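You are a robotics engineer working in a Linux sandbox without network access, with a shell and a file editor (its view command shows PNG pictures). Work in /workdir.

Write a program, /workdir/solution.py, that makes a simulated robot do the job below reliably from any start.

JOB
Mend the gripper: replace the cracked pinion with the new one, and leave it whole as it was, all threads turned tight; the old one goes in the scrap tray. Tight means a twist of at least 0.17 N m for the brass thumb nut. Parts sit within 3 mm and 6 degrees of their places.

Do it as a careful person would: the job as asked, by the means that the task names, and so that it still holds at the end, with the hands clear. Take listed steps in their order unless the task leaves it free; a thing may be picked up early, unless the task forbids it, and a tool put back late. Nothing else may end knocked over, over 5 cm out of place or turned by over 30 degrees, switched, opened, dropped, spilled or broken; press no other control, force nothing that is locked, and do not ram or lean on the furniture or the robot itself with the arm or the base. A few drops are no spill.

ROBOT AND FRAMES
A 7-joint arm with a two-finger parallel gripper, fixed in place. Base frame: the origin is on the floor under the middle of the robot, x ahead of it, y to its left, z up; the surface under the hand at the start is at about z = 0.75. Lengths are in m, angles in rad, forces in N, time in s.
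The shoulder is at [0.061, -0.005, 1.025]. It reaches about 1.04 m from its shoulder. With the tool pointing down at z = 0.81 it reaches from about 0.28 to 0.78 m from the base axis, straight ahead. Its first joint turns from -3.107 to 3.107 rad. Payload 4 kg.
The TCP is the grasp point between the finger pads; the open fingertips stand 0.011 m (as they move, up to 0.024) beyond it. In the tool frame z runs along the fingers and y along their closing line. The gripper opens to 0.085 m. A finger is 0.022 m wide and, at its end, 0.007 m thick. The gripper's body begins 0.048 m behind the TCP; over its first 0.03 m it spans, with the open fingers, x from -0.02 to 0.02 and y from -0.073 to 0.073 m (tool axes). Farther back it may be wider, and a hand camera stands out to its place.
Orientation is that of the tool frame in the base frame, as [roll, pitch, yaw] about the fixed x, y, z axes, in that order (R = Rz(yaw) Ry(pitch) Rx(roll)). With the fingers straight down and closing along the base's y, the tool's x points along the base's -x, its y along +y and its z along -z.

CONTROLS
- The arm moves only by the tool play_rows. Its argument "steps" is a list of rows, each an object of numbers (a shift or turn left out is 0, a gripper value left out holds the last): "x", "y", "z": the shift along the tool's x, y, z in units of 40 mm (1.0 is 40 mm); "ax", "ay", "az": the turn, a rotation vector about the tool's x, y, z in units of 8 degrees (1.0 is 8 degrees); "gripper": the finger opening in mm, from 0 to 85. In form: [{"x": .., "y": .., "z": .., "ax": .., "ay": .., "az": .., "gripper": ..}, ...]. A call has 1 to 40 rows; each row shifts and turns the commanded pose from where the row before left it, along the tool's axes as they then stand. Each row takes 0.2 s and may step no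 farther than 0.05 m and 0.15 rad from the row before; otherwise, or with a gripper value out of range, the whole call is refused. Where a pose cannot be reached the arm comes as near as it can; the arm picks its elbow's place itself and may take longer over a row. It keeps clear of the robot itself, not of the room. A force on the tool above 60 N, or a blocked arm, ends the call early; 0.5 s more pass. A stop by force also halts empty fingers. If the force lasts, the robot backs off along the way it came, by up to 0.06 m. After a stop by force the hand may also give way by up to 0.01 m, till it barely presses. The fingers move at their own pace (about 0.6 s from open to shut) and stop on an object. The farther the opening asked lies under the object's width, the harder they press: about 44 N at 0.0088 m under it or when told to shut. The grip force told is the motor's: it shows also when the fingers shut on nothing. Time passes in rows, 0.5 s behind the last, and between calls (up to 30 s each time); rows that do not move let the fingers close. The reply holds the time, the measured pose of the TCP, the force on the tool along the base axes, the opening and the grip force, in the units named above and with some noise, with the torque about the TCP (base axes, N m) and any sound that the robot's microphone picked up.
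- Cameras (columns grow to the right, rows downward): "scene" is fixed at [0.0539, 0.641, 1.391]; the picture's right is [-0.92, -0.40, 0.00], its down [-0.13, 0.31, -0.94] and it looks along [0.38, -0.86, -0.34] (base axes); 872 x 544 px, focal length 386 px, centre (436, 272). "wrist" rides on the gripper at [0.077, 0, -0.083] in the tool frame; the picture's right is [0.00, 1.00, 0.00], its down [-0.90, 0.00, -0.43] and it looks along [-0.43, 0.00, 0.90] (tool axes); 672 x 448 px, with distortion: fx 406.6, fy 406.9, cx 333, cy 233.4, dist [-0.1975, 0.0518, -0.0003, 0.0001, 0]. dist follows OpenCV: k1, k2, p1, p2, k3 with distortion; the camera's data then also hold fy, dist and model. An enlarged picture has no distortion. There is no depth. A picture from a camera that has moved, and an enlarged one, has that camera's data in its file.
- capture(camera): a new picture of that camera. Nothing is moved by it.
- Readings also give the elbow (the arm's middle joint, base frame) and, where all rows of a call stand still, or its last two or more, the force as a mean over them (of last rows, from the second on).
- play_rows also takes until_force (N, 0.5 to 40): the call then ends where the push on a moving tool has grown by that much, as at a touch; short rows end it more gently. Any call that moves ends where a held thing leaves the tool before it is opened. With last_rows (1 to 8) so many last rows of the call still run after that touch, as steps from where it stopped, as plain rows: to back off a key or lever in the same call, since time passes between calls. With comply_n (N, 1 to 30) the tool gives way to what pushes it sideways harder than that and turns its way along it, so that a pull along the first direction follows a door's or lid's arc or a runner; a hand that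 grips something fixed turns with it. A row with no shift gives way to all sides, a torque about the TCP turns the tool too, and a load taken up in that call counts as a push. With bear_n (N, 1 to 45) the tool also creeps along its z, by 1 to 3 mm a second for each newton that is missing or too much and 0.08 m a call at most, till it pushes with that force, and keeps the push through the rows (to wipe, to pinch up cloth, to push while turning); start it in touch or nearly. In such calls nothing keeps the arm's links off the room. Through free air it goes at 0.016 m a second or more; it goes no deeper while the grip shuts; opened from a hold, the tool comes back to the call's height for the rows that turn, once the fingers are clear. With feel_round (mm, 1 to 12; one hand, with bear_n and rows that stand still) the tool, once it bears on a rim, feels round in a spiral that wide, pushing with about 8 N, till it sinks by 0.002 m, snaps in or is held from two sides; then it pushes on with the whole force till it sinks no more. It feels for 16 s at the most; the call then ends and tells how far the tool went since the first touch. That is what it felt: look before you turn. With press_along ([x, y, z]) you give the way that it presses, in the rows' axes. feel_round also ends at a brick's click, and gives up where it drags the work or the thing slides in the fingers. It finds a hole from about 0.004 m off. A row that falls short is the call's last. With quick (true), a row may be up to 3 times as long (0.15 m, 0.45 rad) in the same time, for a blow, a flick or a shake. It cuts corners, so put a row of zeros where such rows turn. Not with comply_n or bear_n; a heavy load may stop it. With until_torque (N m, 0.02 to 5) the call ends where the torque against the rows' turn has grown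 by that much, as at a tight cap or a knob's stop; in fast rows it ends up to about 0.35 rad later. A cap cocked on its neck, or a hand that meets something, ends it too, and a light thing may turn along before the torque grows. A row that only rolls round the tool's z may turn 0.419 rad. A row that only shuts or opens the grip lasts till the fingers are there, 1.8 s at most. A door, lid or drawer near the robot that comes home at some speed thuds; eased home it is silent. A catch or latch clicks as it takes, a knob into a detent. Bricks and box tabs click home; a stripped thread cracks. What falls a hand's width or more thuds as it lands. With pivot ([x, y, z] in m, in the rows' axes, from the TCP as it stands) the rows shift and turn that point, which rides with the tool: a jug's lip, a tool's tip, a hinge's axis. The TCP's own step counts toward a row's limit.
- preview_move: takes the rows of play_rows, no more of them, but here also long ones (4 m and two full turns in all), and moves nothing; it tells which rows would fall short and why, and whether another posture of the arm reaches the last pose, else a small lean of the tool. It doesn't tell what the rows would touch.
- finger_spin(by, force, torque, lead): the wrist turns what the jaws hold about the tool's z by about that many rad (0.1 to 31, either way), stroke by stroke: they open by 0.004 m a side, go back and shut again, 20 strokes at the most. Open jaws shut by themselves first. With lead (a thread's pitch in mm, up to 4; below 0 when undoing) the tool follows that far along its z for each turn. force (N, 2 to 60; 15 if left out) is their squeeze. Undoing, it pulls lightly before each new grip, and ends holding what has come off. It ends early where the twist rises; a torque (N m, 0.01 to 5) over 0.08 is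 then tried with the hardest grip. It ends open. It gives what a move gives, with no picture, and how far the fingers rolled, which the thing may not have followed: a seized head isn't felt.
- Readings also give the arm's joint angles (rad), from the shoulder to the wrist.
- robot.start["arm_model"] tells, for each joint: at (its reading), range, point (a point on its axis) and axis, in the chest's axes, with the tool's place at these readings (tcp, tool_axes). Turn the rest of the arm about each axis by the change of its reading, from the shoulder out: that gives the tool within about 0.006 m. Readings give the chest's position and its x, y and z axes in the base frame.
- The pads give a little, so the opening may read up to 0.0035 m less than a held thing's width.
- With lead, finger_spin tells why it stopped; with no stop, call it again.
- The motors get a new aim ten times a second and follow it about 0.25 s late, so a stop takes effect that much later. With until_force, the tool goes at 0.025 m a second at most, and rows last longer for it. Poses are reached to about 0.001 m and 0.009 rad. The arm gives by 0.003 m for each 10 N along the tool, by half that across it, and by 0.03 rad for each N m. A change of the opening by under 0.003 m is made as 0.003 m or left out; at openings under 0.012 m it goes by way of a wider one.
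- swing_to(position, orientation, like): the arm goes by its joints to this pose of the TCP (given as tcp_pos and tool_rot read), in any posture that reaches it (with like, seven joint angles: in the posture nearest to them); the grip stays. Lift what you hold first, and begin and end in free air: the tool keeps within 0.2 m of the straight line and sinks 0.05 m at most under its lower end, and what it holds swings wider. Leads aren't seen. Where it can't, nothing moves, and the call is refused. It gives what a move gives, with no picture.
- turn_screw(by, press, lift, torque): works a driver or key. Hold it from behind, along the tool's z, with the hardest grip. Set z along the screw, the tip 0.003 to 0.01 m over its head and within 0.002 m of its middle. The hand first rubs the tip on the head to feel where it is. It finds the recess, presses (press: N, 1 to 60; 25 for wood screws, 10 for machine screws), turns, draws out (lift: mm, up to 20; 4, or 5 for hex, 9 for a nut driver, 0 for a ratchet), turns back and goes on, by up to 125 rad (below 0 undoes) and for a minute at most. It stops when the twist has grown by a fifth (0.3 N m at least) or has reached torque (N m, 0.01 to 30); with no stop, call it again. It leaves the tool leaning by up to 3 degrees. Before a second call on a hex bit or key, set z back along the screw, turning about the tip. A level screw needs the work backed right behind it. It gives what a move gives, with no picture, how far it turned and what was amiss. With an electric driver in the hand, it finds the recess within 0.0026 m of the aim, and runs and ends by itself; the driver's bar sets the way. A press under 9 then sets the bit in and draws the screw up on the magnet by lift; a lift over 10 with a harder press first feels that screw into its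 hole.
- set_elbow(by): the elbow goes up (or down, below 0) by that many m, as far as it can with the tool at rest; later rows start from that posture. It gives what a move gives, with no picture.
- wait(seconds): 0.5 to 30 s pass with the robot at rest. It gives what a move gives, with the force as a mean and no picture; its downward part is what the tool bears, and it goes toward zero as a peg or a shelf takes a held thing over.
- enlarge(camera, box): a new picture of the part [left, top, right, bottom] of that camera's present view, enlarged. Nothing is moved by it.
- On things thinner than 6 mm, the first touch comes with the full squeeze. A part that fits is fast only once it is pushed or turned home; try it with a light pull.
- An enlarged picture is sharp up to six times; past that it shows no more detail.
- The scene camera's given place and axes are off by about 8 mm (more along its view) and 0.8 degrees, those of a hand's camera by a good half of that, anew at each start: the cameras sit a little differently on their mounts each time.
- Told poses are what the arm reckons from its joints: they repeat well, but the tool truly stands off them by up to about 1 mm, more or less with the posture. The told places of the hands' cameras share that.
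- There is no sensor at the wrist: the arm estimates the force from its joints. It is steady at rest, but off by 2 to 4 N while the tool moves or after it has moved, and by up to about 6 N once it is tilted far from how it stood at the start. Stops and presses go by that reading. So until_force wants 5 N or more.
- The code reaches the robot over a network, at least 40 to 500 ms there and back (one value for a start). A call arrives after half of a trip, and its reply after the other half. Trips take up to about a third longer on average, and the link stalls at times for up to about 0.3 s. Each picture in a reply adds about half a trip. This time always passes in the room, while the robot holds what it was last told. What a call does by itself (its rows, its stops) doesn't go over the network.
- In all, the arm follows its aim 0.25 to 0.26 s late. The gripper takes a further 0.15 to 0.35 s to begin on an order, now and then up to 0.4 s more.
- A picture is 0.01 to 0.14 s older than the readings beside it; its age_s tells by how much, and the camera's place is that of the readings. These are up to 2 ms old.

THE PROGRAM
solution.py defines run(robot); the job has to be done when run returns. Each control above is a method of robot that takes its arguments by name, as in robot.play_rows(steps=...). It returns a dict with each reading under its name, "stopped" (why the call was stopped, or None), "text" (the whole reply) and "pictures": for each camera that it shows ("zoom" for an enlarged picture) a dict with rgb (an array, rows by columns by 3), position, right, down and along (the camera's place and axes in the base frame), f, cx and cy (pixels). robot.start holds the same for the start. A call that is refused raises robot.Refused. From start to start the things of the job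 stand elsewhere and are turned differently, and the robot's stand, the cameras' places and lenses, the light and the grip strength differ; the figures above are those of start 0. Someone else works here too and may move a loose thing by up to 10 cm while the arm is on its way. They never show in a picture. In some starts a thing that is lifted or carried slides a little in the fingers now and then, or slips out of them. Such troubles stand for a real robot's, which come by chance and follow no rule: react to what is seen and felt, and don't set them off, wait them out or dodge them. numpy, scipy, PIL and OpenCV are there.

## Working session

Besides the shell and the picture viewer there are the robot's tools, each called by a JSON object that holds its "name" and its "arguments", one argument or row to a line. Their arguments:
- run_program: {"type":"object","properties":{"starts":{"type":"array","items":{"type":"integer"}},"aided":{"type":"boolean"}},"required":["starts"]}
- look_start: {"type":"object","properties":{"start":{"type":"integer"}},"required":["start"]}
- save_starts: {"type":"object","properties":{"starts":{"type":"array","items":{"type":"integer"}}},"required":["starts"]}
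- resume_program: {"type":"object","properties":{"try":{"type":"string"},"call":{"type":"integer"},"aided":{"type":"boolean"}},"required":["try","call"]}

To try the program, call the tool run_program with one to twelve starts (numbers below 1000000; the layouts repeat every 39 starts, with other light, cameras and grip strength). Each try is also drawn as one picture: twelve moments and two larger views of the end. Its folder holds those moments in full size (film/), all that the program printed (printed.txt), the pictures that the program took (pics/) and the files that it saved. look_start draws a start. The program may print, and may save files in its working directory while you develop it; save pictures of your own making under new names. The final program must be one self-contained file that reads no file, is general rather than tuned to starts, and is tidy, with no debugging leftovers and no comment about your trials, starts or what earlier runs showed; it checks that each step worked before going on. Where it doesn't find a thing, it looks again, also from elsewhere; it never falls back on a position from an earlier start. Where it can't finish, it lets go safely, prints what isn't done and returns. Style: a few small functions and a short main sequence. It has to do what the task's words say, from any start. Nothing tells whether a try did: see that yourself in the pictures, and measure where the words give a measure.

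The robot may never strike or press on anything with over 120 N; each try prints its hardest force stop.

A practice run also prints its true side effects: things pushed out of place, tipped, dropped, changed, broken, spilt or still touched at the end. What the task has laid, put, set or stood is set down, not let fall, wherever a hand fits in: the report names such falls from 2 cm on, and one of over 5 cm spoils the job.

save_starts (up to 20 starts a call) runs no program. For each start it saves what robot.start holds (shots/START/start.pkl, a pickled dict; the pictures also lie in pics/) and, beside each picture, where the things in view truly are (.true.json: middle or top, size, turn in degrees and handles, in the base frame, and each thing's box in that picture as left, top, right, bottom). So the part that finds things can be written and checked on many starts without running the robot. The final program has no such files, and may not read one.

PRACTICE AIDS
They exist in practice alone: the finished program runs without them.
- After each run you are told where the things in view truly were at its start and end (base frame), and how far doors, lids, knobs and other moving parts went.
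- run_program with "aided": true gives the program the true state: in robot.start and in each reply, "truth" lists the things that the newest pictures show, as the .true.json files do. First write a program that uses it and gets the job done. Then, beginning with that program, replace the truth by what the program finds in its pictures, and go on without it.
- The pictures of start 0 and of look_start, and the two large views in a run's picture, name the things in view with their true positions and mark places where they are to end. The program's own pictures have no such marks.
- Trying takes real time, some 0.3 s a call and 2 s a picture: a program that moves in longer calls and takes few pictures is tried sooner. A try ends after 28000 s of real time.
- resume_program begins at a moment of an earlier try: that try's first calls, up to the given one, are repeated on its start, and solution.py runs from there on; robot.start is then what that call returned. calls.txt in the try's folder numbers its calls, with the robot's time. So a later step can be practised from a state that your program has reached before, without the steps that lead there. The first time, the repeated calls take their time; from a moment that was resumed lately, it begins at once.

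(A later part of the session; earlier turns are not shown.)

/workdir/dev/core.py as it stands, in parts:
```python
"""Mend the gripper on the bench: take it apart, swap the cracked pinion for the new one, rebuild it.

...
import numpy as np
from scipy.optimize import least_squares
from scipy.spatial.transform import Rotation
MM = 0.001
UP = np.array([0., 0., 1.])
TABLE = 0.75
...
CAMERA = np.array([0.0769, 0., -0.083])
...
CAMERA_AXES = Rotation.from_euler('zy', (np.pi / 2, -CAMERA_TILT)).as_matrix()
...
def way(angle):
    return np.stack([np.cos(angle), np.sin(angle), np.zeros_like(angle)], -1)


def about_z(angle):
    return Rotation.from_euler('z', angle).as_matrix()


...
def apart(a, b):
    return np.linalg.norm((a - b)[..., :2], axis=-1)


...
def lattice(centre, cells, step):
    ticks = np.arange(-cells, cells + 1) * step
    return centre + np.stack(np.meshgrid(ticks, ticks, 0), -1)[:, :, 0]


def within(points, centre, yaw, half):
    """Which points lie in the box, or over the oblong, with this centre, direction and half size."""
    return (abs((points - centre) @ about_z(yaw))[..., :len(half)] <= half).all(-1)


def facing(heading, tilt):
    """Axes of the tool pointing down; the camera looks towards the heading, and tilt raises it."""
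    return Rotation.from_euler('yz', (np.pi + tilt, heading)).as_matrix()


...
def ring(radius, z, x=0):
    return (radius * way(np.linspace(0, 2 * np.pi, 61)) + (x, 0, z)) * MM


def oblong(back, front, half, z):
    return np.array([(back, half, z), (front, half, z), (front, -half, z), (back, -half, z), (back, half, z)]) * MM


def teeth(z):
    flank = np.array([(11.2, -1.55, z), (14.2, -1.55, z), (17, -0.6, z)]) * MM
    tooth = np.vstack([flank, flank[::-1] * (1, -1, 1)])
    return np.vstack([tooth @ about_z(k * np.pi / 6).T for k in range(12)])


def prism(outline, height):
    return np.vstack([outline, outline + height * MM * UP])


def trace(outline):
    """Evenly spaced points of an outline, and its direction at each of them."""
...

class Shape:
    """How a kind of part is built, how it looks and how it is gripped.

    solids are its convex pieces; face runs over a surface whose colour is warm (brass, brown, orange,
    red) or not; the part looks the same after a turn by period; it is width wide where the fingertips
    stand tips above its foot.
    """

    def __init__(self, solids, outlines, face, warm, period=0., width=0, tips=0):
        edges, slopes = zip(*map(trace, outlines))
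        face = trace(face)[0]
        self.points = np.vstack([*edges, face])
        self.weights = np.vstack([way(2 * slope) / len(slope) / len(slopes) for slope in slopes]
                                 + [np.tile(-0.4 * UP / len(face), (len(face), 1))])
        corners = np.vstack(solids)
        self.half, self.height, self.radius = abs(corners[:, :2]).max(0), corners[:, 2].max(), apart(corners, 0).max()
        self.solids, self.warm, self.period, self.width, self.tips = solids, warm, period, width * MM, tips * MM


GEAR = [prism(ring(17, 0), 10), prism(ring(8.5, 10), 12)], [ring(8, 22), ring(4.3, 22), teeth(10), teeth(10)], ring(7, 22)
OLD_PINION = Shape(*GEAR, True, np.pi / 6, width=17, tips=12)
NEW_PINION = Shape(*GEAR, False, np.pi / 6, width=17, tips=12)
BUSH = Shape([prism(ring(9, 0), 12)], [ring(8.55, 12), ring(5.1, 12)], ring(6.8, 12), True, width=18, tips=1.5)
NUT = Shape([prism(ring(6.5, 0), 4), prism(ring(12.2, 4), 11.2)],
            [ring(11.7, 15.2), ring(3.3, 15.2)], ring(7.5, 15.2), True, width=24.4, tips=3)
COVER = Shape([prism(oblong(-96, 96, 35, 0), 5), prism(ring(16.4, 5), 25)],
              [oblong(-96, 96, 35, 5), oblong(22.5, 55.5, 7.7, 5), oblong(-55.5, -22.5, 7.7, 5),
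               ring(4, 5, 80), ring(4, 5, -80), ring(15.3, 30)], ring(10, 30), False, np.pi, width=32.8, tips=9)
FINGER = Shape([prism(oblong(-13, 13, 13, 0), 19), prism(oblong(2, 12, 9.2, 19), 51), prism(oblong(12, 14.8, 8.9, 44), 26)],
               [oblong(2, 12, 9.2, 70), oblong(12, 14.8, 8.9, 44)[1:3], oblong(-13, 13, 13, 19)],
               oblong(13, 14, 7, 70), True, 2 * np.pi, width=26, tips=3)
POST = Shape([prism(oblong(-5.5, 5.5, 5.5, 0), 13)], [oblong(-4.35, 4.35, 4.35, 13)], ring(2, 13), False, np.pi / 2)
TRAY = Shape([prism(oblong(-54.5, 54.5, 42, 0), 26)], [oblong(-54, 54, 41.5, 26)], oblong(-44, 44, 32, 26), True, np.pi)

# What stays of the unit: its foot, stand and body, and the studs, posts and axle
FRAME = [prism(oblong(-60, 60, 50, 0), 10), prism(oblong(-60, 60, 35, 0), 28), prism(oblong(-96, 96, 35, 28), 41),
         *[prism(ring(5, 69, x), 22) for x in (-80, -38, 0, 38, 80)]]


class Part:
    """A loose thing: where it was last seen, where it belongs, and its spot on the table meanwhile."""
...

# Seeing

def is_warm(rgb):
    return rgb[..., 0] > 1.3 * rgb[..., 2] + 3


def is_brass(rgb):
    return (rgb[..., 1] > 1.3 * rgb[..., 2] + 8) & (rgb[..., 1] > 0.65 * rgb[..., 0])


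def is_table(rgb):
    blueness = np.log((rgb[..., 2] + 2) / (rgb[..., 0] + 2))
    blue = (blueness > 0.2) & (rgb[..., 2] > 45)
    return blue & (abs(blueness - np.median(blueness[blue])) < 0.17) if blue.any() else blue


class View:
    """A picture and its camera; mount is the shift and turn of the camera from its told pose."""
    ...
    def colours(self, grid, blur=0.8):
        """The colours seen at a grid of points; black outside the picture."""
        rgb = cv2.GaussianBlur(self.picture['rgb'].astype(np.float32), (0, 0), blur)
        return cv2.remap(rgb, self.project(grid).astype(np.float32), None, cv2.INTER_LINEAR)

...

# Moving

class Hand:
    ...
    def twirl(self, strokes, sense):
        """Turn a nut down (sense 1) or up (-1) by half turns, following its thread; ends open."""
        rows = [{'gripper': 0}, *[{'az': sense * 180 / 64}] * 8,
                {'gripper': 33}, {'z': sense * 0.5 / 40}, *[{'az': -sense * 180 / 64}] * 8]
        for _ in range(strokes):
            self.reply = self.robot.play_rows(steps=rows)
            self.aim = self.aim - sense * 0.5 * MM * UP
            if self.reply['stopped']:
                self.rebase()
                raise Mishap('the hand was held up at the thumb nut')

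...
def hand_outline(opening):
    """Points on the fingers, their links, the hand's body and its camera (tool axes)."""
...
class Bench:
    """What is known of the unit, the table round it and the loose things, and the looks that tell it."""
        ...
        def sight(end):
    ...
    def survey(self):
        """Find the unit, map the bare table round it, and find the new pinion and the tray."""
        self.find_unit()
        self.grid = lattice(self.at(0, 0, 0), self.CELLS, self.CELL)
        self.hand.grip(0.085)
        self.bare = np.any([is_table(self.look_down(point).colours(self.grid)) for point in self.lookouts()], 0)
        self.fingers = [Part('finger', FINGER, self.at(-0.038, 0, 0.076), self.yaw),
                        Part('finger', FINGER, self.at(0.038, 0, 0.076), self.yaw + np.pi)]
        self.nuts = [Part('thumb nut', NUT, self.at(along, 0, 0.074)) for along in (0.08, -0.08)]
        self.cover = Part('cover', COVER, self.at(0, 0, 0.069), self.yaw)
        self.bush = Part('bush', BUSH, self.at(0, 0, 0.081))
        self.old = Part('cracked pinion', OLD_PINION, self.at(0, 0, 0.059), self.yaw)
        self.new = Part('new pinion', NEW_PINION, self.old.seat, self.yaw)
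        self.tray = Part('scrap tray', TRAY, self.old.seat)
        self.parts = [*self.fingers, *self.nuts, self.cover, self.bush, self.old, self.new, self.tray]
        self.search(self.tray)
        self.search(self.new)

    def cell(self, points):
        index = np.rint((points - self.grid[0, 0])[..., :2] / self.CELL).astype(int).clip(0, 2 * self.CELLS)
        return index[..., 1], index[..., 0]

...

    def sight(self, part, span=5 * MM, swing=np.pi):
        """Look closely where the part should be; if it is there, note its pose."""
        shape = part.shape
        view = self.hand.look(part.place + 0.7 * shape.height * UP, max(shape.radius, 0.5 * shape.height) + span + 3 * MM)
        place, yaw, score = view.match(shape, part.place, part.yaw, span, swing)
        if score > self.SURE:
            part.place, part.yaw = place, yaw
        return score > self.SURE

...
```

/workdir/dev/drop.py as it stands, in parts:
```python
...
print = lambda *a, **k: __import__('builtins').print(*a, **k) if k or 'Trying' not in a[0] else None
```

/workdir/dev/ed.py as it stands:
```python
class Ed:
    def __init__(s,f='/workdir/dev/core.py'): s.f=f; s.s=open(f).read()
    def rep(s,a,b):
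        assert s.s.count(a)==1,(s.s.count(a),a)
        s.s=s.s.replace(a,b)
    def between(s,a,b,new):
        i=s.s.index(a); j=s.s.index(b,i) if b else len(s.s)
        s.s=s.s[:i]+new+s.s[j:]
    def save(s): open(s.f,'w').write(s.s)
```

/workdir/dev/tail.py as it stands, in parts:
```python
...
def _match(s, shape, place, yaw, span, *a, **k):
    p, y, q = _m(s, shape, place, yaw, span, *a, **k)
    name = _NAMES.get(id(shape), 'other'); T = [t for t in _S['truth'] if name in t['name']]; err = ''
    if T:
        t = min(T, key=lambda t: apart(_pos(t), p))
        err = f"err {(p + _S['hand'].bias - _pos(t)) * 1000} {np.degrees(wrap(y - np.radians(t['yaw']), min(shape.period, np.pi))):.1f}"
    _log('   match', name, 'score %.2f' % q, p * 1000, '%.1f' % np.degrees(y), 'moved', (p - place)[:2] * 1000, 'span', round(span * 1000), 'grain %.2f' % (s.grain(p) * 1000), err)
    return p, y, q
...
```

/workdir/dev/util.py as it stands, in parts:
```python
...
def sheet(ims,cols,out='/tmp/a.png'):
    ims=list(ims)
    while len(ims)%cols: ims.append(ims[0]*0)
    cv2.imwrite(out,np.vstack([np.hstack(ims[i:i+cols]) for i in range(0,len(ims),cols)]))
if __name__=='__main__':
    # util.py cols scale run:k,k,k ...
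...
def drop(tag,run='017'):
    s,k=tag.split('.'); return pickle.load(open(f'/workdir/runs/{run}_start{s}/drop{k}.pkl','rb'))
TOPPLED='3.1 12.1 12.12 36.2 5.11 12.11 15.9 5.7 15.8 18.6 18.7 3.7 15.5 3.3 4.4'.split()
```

View /tmp/a.png

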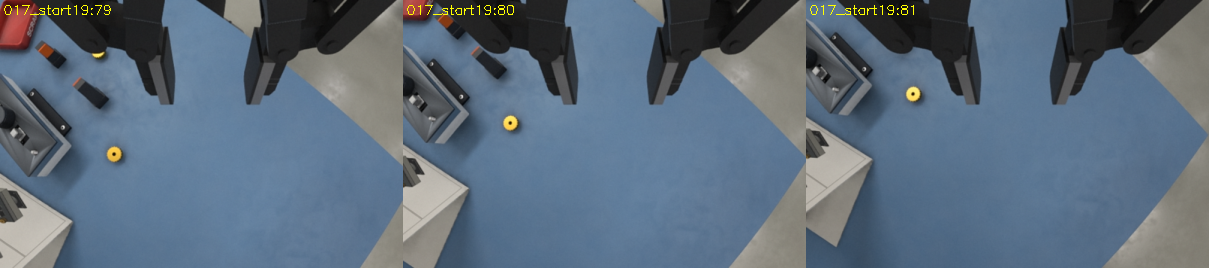

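```bash
cd /workdir && for s in 3 5 11 12 36; do echo "-- $s: $(grep 'span 4 ' runs/017_start$s/log.txt | grep -v 'nut\|bush' | sed -E 's/ +match (...).*score ([-0-9.]+).*moved \[ *([-0-9.]+) +([-0-9.]+) *\].*/\1 \2 \3,\4/' | tr '\n' '|')"; done | cut -c1-520; cp dev/core.py dev/core_017.py; cd dev; python3 - <<'E'
from ed import Ed
e=Ed(); rep,between=e.rep,e.between
rep('import least_squares','import least_squares, minimize')
between('def within(','def facing','''def within(points, centre, axes, half):
    """Which points lie in the box, or over the oblong, with this centre, axes and half size."""
    return (abs((points - centre) @ axes)[..., :len(half)] <= half).all(-1)


def depth(mask):
    """How many cells deep each cell lies inside the mask."""
    return cv2.distanceTransform(mask.astype(np.uint8), cv2.DIST_L2, 5)


def shadow(solids, grid, eye=1000 * UP, margin=0.):
    """The cells of a lattice on the table that convex solids hide from the eye."""
    mask, step = np.zeros(grid.shape[:2], np.uint8), grid[0, 1, 0] - grid[0, 0, 0]
    for solid in solids:
        cast = eye + (solid - eye) * (eye[2] - TABLE) / np.maximum(eye[2] - solid[:, 2:], 0.01)
        cv2.fillConvexPoly(mask, cv2.convexHull(((cast - grid[0, 0])[:, :2] * 16 / step).astype(np.int32)), 1, shift=4)
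    return depth(mask == 0) * step <= margin if margin else mask > 0


''')
between('class Shape','# Seeing','''class Shape:
    """How a kind of part is built, how it looks and how it is gripped.

    solids are its convex pieces, the bulkiest first; face runs over a surface that has the named colour;
    the part looks the same after a turn by period; it is width wide at the height pinch.
    """

    def __init__(self, solids, outlines, face, colour, period=0., width=0, pinch=0):
        edges, slopes = zip(*map(trace, outlines))
        face = trace(face)[0]
        self.points = np.vstack([*edges, face])
        self.weights = np.vstack([way(2 * slope) / len(slope) / len(slopes) for slope in slopes]
                                 + [np.tile(-0.4 * UP / len(face), (len(face), 1))])
        corners = np.vstack(solids)
        self.half, self.height, self.radius = abs(corners[:, :2]).max(0), corners[:, 2].max(), apart(corners, 0).max()
        self.size = np.hypot(self.radius, self.height / 2)
        self.warm, self.yellowish = colour != 'grey', colour in ('brass', 'brown')
        self.solids, self.period, self.width, self.pinch = solids, period, width * MM, pinch * MM


GEAR = [prism(ring(16, 0), 10), prism(ring(8.5, 10), 12)], [ring(8, 22), ring(4.3, 22), *[teeth(10)] * 4], ring(7, 22)
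OLD_PINION = Shape(*GEAR, 'brown', np.pi / 6, width=17, pinch=17)
NEW_PINION = Shape(*GEAR, 'grey', np.pi / 6, width=17, pinch=17)
BUSH = Shape([prism(ring(9, 0), 12)], [ring(8.55, 12), ring(5.1, 12)], ring(6.8, 12), 'brass', width=18, pinch=6.5)
NUT = Shape([prism(ring(12.2, 4), 11.2), prism(ring(6.5, 0), 4)],
            [ring(11.7, 15.2), ring(3.3, 15.2)], ring(7.5, 15.2), 'brass', width=24.4, pinch=8)
COVER = Shape([prism(oblong(-96, 96, 35, 0), 5), prism(ring(16.4, 5), 25)],
              [*[oblong(-96, 96, 35, 5)] * 4, oblong(22.5, 55.5, 7.7, 5), oblong(-55.5, -22.5, 7.7, 5), ring(15.3, 30)],
              ring(10, 30), 'grey', np.pi, width=32.8, pinch=14)
FINGER = Shape([prism(oblong(-13, 13, 13, 0), 19), np.vstack([oblong(-12, 12, 11.5, 19), oblong(2, 12, 9.2, 70)]),
                prism(oblong(12, 14.8, 8.9, 44), 26)],
               [oblong(2, 12, 9.2, 70), oblong(12, 14.8, 8.9, 44)[1:3], oblong(-13, 13, 13, 19)],
               oblong(13, 14, 7, 70), 'orange', 2 * np.pi, width=26, pinch=8)
POST = Shape([prism(oblong(-5.5, 5.5, 5.5, 0), 13)], [oblong(-4.35, 4.35, 4.35, 13)], ring(2, 13), 'grey', np.pi / 2)
RIM = oblong(-54, 54, 41.5, 26)
TRAY = Shape([prism(oblong(-54, 54, 41.5, 0), 4), *[prism(np.vstack([RIM[k:k + 2], RIM[k:k + 2] * (0.93, 0.9, 1)]), -26) for k in range(4)]],
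             [RIM], oblong(-44, 44, 32, 26), 'red', np.pi)
FRAME = Shape([prism(oblong(-96, 96, 35, 28), 41), prism(oblong(-60, 60, 35, 0), 28), prism(oblong(-60, 60, 50, 0), 10),
               *[prism(ring(5, 69, x), 22) for x in (-80, -38, 0, 38, 80)]], [oblong(-96, 96, 35, 69)], ring(30, 69), 'grey')


class Part:
    """A thing: its pose as last seen, its seat on the unit, and its spot on the table meanwhile."""

    def __init__(self, name, shape, seat, yaw=0.):
        self.name, self.shape, self.seat, self.seat_yaw = name, shape, seat, yaw
        self.spot = None
        self.stand(seat, yaw)

    def stand(self, place, yaw):
        self.place, self.yaw, self.axes = place, yaw, about_z(yaw)
        self.upright, self.lost = True, False

    def seated(self, slack=2.5 * MM):
        return self.upright and np.linalg.norm(self.place - self.seat) < slack


def solids_of(parts):
    return [part.place + solid @ part.axes.T for part in parts for solid in part.shape.solids]


def boxes_of(parts):
    return [(part.place + part.axes @ (solid.min(0) + solid.max(0)) / 2, part.axes, np.ptp(solid, axis=0) / 2)
            for part in parts for solid in part.shape.solids]


''')
between('def is_brass','def is_table','''def is_yellowish(rgb):
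    return is_warm(rgb) & (rgb[..., 1] > 1.15 * rgb[..., 2] + 3) & (rgb[..., 1] > 0.58 * rgb[..., 0])


''')
rep('is_brass(','is_yellowish(')
rep('''# Moving
''','''def fit_pose(shape, middle, floor, plans):
    """The place, axes and score of the pose in which the shape best covers the evidence of several plans."""
    total = sum((evidence > 0).sum() for _, _, evidence in plans) + 1

    def pose(x):
        axes = Rotation.from_rotvec(x[3:]).as_matrix()
        return middle + x[:3] * shape.size - axes[:, 2] * shape.height / 2, axes

    def misfit(x):
        place, axes = pose(x)
        solids = [place + solid @ axes.T for solid in shape.solids]
        covered = sum(evidence[shadow(solids, grid, eye)].sum() for eye, grid, evidence in plans)
        return min(15 * abs(np.vstack(solids)[:, 2].min() - floor), 0.08) - covered / total

    guesses = [np.r_[0, 0, 0, turn] for turn in Rotation.create_group('O').as_rotvec()]
    for keep, stride in (6, 0.5), (2, 0.2), (1, 0.1):
        fits = [minimize(misfit, x, method='Nelder-Mead', options={
            'initial_simplex': x + stride * np.eye(7, 6), 'maxfev': 200}) for x in guesses]
        guesses = [fit.x for fit in sorted(fits, key=lambda fit: fit.fun)[:keep]]
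    return *pose(guesses[0]), -misfit(guesses[0])


# Moving
''')
between("    def cell(self","    def sight(self",'''    def others(self, *parts):
        return [part for part in self.parts if part not in parts]

    def cell(self, points):
        index = np.rint((points - self.grid[0, 0])[..., :2] / self.CELL).astype(int).clip(0, 2 * self.CELLS)
        return index[..., 1], index[..., 0]

    def evidence(self, view, part, grid):
        """What a fresh picture shows on a lattice on the table: a stray thing (1), none (-1), or it cannot tell."""
        rgb, others = view.colours(grid), self.others(part)
        known = shadow(solids_of(others), grid, view.eye, 4 * MM)
        clear = self.bare[self.cell(grid)] & ~known & ~shadow(self.hand.solids(), grid, view.eye, 0.02) & (depth(rgb.any(2)) > 2)
        yellow = shadow(solids_of(other for other in others if other.shape.yellowish), grid, view.eye, 2 * MM)
        return np.where(clear, np.where(is_table(rgb), -1, 1),
                        np.where(is_yellowish(rgb) & known & ~yellow & part.shape.yellowish, 1, -0.1))

''')
e.save()
E
cat > t7.py <<'E'
from util import *
import core
SH={'finger':FINGER,'thumb nut':NUT,'cover':COVER,'bush':BUSH,'cracked pinion':OLD_PINION,'new pinion':NEW_PINION,'scrap tray':TRAY}
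class H:
    def at(s,v): s.axes=v.axes@CAMERA_AXES.T; s.place=v.eye-s.axes@CAMERA; return v
    def solids(s):
        p=hand_outline(0.085); return [s.place+p[(p[:,1]*k>0)&(p[:,2]>-0.05)]@s.axes.T for k in(-1,1)]
def setup(d):
    b=Bench(H()); b.centre,b.yaw=d['centre'],d['yaw']; b.grid=lattice(b.at(0,0,0),b.CELLS,b.CELL)
    b.parts=[Part(n,SH[n],p,y) for n,p,y,_ in d['parts']]+[Part('frame',FRAME,b.centre,b.yaw)]
    part=b.parts[[x[3] for x in d['parts']].index(True)]
    b.bare=d['bare']|shadow(solids_of(b.parts),b.grid,margin=0.012)
    return b,part
if __name__=='__main__':
  ims=[]
  for t in sys.argv[1:] or TOPPLED:
    d=drop(t); b,part=setup(d); sh=part.shape; tr=d['truth']; c=np.array(tr['centre'])+(0.004,-0.004,0.003)
    plans=[]
    for pic in d['views'][1::2]:
        v=b.hand.at(View(pic,d['mount'])); g=lattice(v.eye+(c-v.eye)*(v.eye[2]-TABLE)/(v.eye[2]-c[2]),90,(sh.size+0.012)/65)
        plans.append((v.eye,g,b.evidence(v,part,g)))
    floor=max([TABLE]+[cc[2]+h[2] for cc,a,h in boxes_of(b.others(part)) if within(c,cc,a,h[:2]) and cc[2]+h[2]<c[2]])
    t0=time.time(); p,A,s=fit_pose(sh,c,floor,plans); part.place,part.axes=p,A; P=np.vstack(solids_of([part]))
    print(t,d['name'],'score %.2f'%s,'tilt %.0f'%np.degrees(np.arccos(A[2,2])),tr['tilt'],'err',((P.min(0)+P.max(0))/2-tr['centre'])*1000,'x.z %.1f'%A[2,0],'%.1fs'%(time.time()-t0))
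    for eye,g,ev in plans:
        im=np.dstack([(ev+1)*127]*3).astype(np.uint8); m=shadow(solids_of([part]),g,eye)
        im[m&(depth(m)<1.5)]=(0,0,255); im=cv2.resize(im,(140,140),interpolation=cv2.INTER_AREA); cv2.putText(im,t,(3,14),0,0.45,(0,255,255),1); ims.append(im)
  sheet(ims,9)
E
python3 t7.py
```

```text
-- 3: fin 0.42 0.3,0.3|fin 0.44 0.1,0.1|fin 0.32 -3.1,-4.|cov 0.38 -0.2,-0.|cov 0.41 0.,0.1|cov 0.39 -0.1,-0.|cra 0.15 -0.2,0.1|cra 0.41 0.1,0.5|cra 0.41 0.,0.5|new 0.42 -0.,0.5|new 0.40 -0.1,0.5|new 0.27 -0.5,0.1|new 0.40 -0.3,0.1|cov 0.39 -0.8,-0.6|cov 0.41 0.2,0.3|cov 0.39 0.2,0.4|cov 0.41 0.1,0.4|cov 0.41 -0.6,-0.2|cov 0.38 -0.7,-0.4|cov 0.39 -0.5,-0.4|cov 0.41 -0.4,0.|cov 0.38 -0.5,-0.|cov 0.39 -0.5,-0.|cov 0.40 -0.3,-0.1|cov 0.39 -0.4,-0.|cov 0.39 -0.3,0.|cov 0.42 -0.4,-0.4|cov 0.39 -0.6,-0.4|cov 0.39 -0.4,-0
-- 5: fin 0.48 0.1,0.7|fin -0.01 -5.2,-4.3|fin 0.58 0.2,-0.5|fin -0.01 4.7,4.2|cov 0.37 -0.1,0.1|cov 0.58 -0.1,-0.2|cov 0.49 -0.,-0.3|cra 0.15 0.4,0.4|cra 0.12 0.6,0.5|cra 0.41 0.7,0.6|new 0.43 0.1,0.|new 0.38 0.3,-0.1|new 0.39 0.3,0.1|cov 0.45 -0.3,-0.8|
-- 11: fin 0.45 1.,0.8|fin 0.45 0.3,-0.4|fin 0.45 0.5,-0.2|fin 0.44 0.3,0.5|fin 0.44 0.2,0.5|cov 0.34 -0.1,-0.4|cov 0.35 -0.1,-0.4|cov 0.38 -0.1,-0.3|cra 0.14 0.6,0.6|cra 0.14 0.3,0.3|cra 0.42 0.3,0.2|new 0.42 -0.4,-0.3|new 0.40 -0.3,-0.4|new 0.27 0.5,0.4|new 0.42 0.5,0.5|cov 0.38 0.3,0.|cov 0.33 0.4,-0.3|cov 0.34 0.2,-0.2|fin 0.45 0.1,0.1|fin 0.46 -0.,0.3|fin 0.42 -0.,0.3|fin 0.42 -0.1,0.2|fin 0.47 0.3,0.|fin 0.37 -4.3,-3.5|fin 0.37 -3.8,-4.6|fin 0.46 0.1,-0.3|fin 0.44 0.2,-0.1|
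-- 12: fin 0.42 -0.3,0.7|fin 0.44 0.3,-0.|fin 0.41 0.3,-1.|fin 0.43 3.5,4.2|cov 0.37 0.7,0.9|cov 0.41 -0.1,0.1|cov 0.42 -0.2,0.1|cra 0.16 -0.2,0.1|cra 0.16 -0.,0.2|cra 0.41 -0.1,0.3|new 0.46 -0.1,0.2|new 0.44 0.,0.2|new 0.40 0.,0.3|cov 0.41 0.2,0.2|cov 0.41 0.2,0.2|cov 0.37 -0.,0.1|fin 0.43 1.,0.3|
-- 36: fin 0.42 0.,0.3|fin 0.42 -0.,0.6|fin 0.08 0.6,1.|fin 0.43 -0.3,-0.|cov 0.37 0.1,-0.2|cov 0.29 0.4,-0.3|cov 0.48 -0.3,-0.2|cov 0.47 -0.3,-0.2|
3.1 finger score 0.83 tilt 89 87 err [-0.5 -0.6  0.6] x.z -1.0 1.4s
12.1 finger score 0.77 tilt 107 87 err [ 0.4 -4.7  5.8] x.z 0.8 1.4s
12.12 finger score 0.84 tilt 95 95 err [0.5 6.4 2.1] x.z 0.0 1.3s
36.2 finger score 0.83 tilt 95 95 err [0.1 0.2 2.1] x.z 0.0 1.3s
5.11 thumb nut score 0.95 tilt 180 180 err [-1.  -0.2  0.4] x.z -0.0 1.3s
12.11 thumb nut score 0.88 tilt 180 180 err [0.1 1.  0.1] x.z -0.0 1.3s
15.9 thumb nut score 0.96 tilt 180 180 err [-0.   1.   0.6] x.z 0.0 1.4s
5.7 cover score 0.72 tilt 179 177 err [-2.2 -0.6 -0.1] x.z 0.0 1.3s
15.8 cover score 0.75 tilt 18 17 err [-1.7 -0.5 -2.8] x.z 0.0 1.3s
18.6 cracked pinion score 0.95 tilt 20 67 err [3.8 1.5 4.5] x.z 0.3 1.4s
18.7 new pinion score -0.08 tilt 95 90 err [  530.3   201.8 -1490.7] x.z 0.6 0.9s
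3.7 bush score 0.85 tilt 85 90 err [-0.6  0.3 -0.7] x.z 0.5 1.0s
15.5 bush score 0.85 tilt 88 90 err [ 0.6  0.8 -1.1] x.z 0.0 0.9s
3.3 thumb nut score 0.95 tilt 6 0 err [ 0.1 -0.2  0.6] x.z 0.1 1.4s
4.4 cracked pinion score 0.95 tilt 4 0 err [0.4 0.5 0.9] x.z -0.1 1.4s
```

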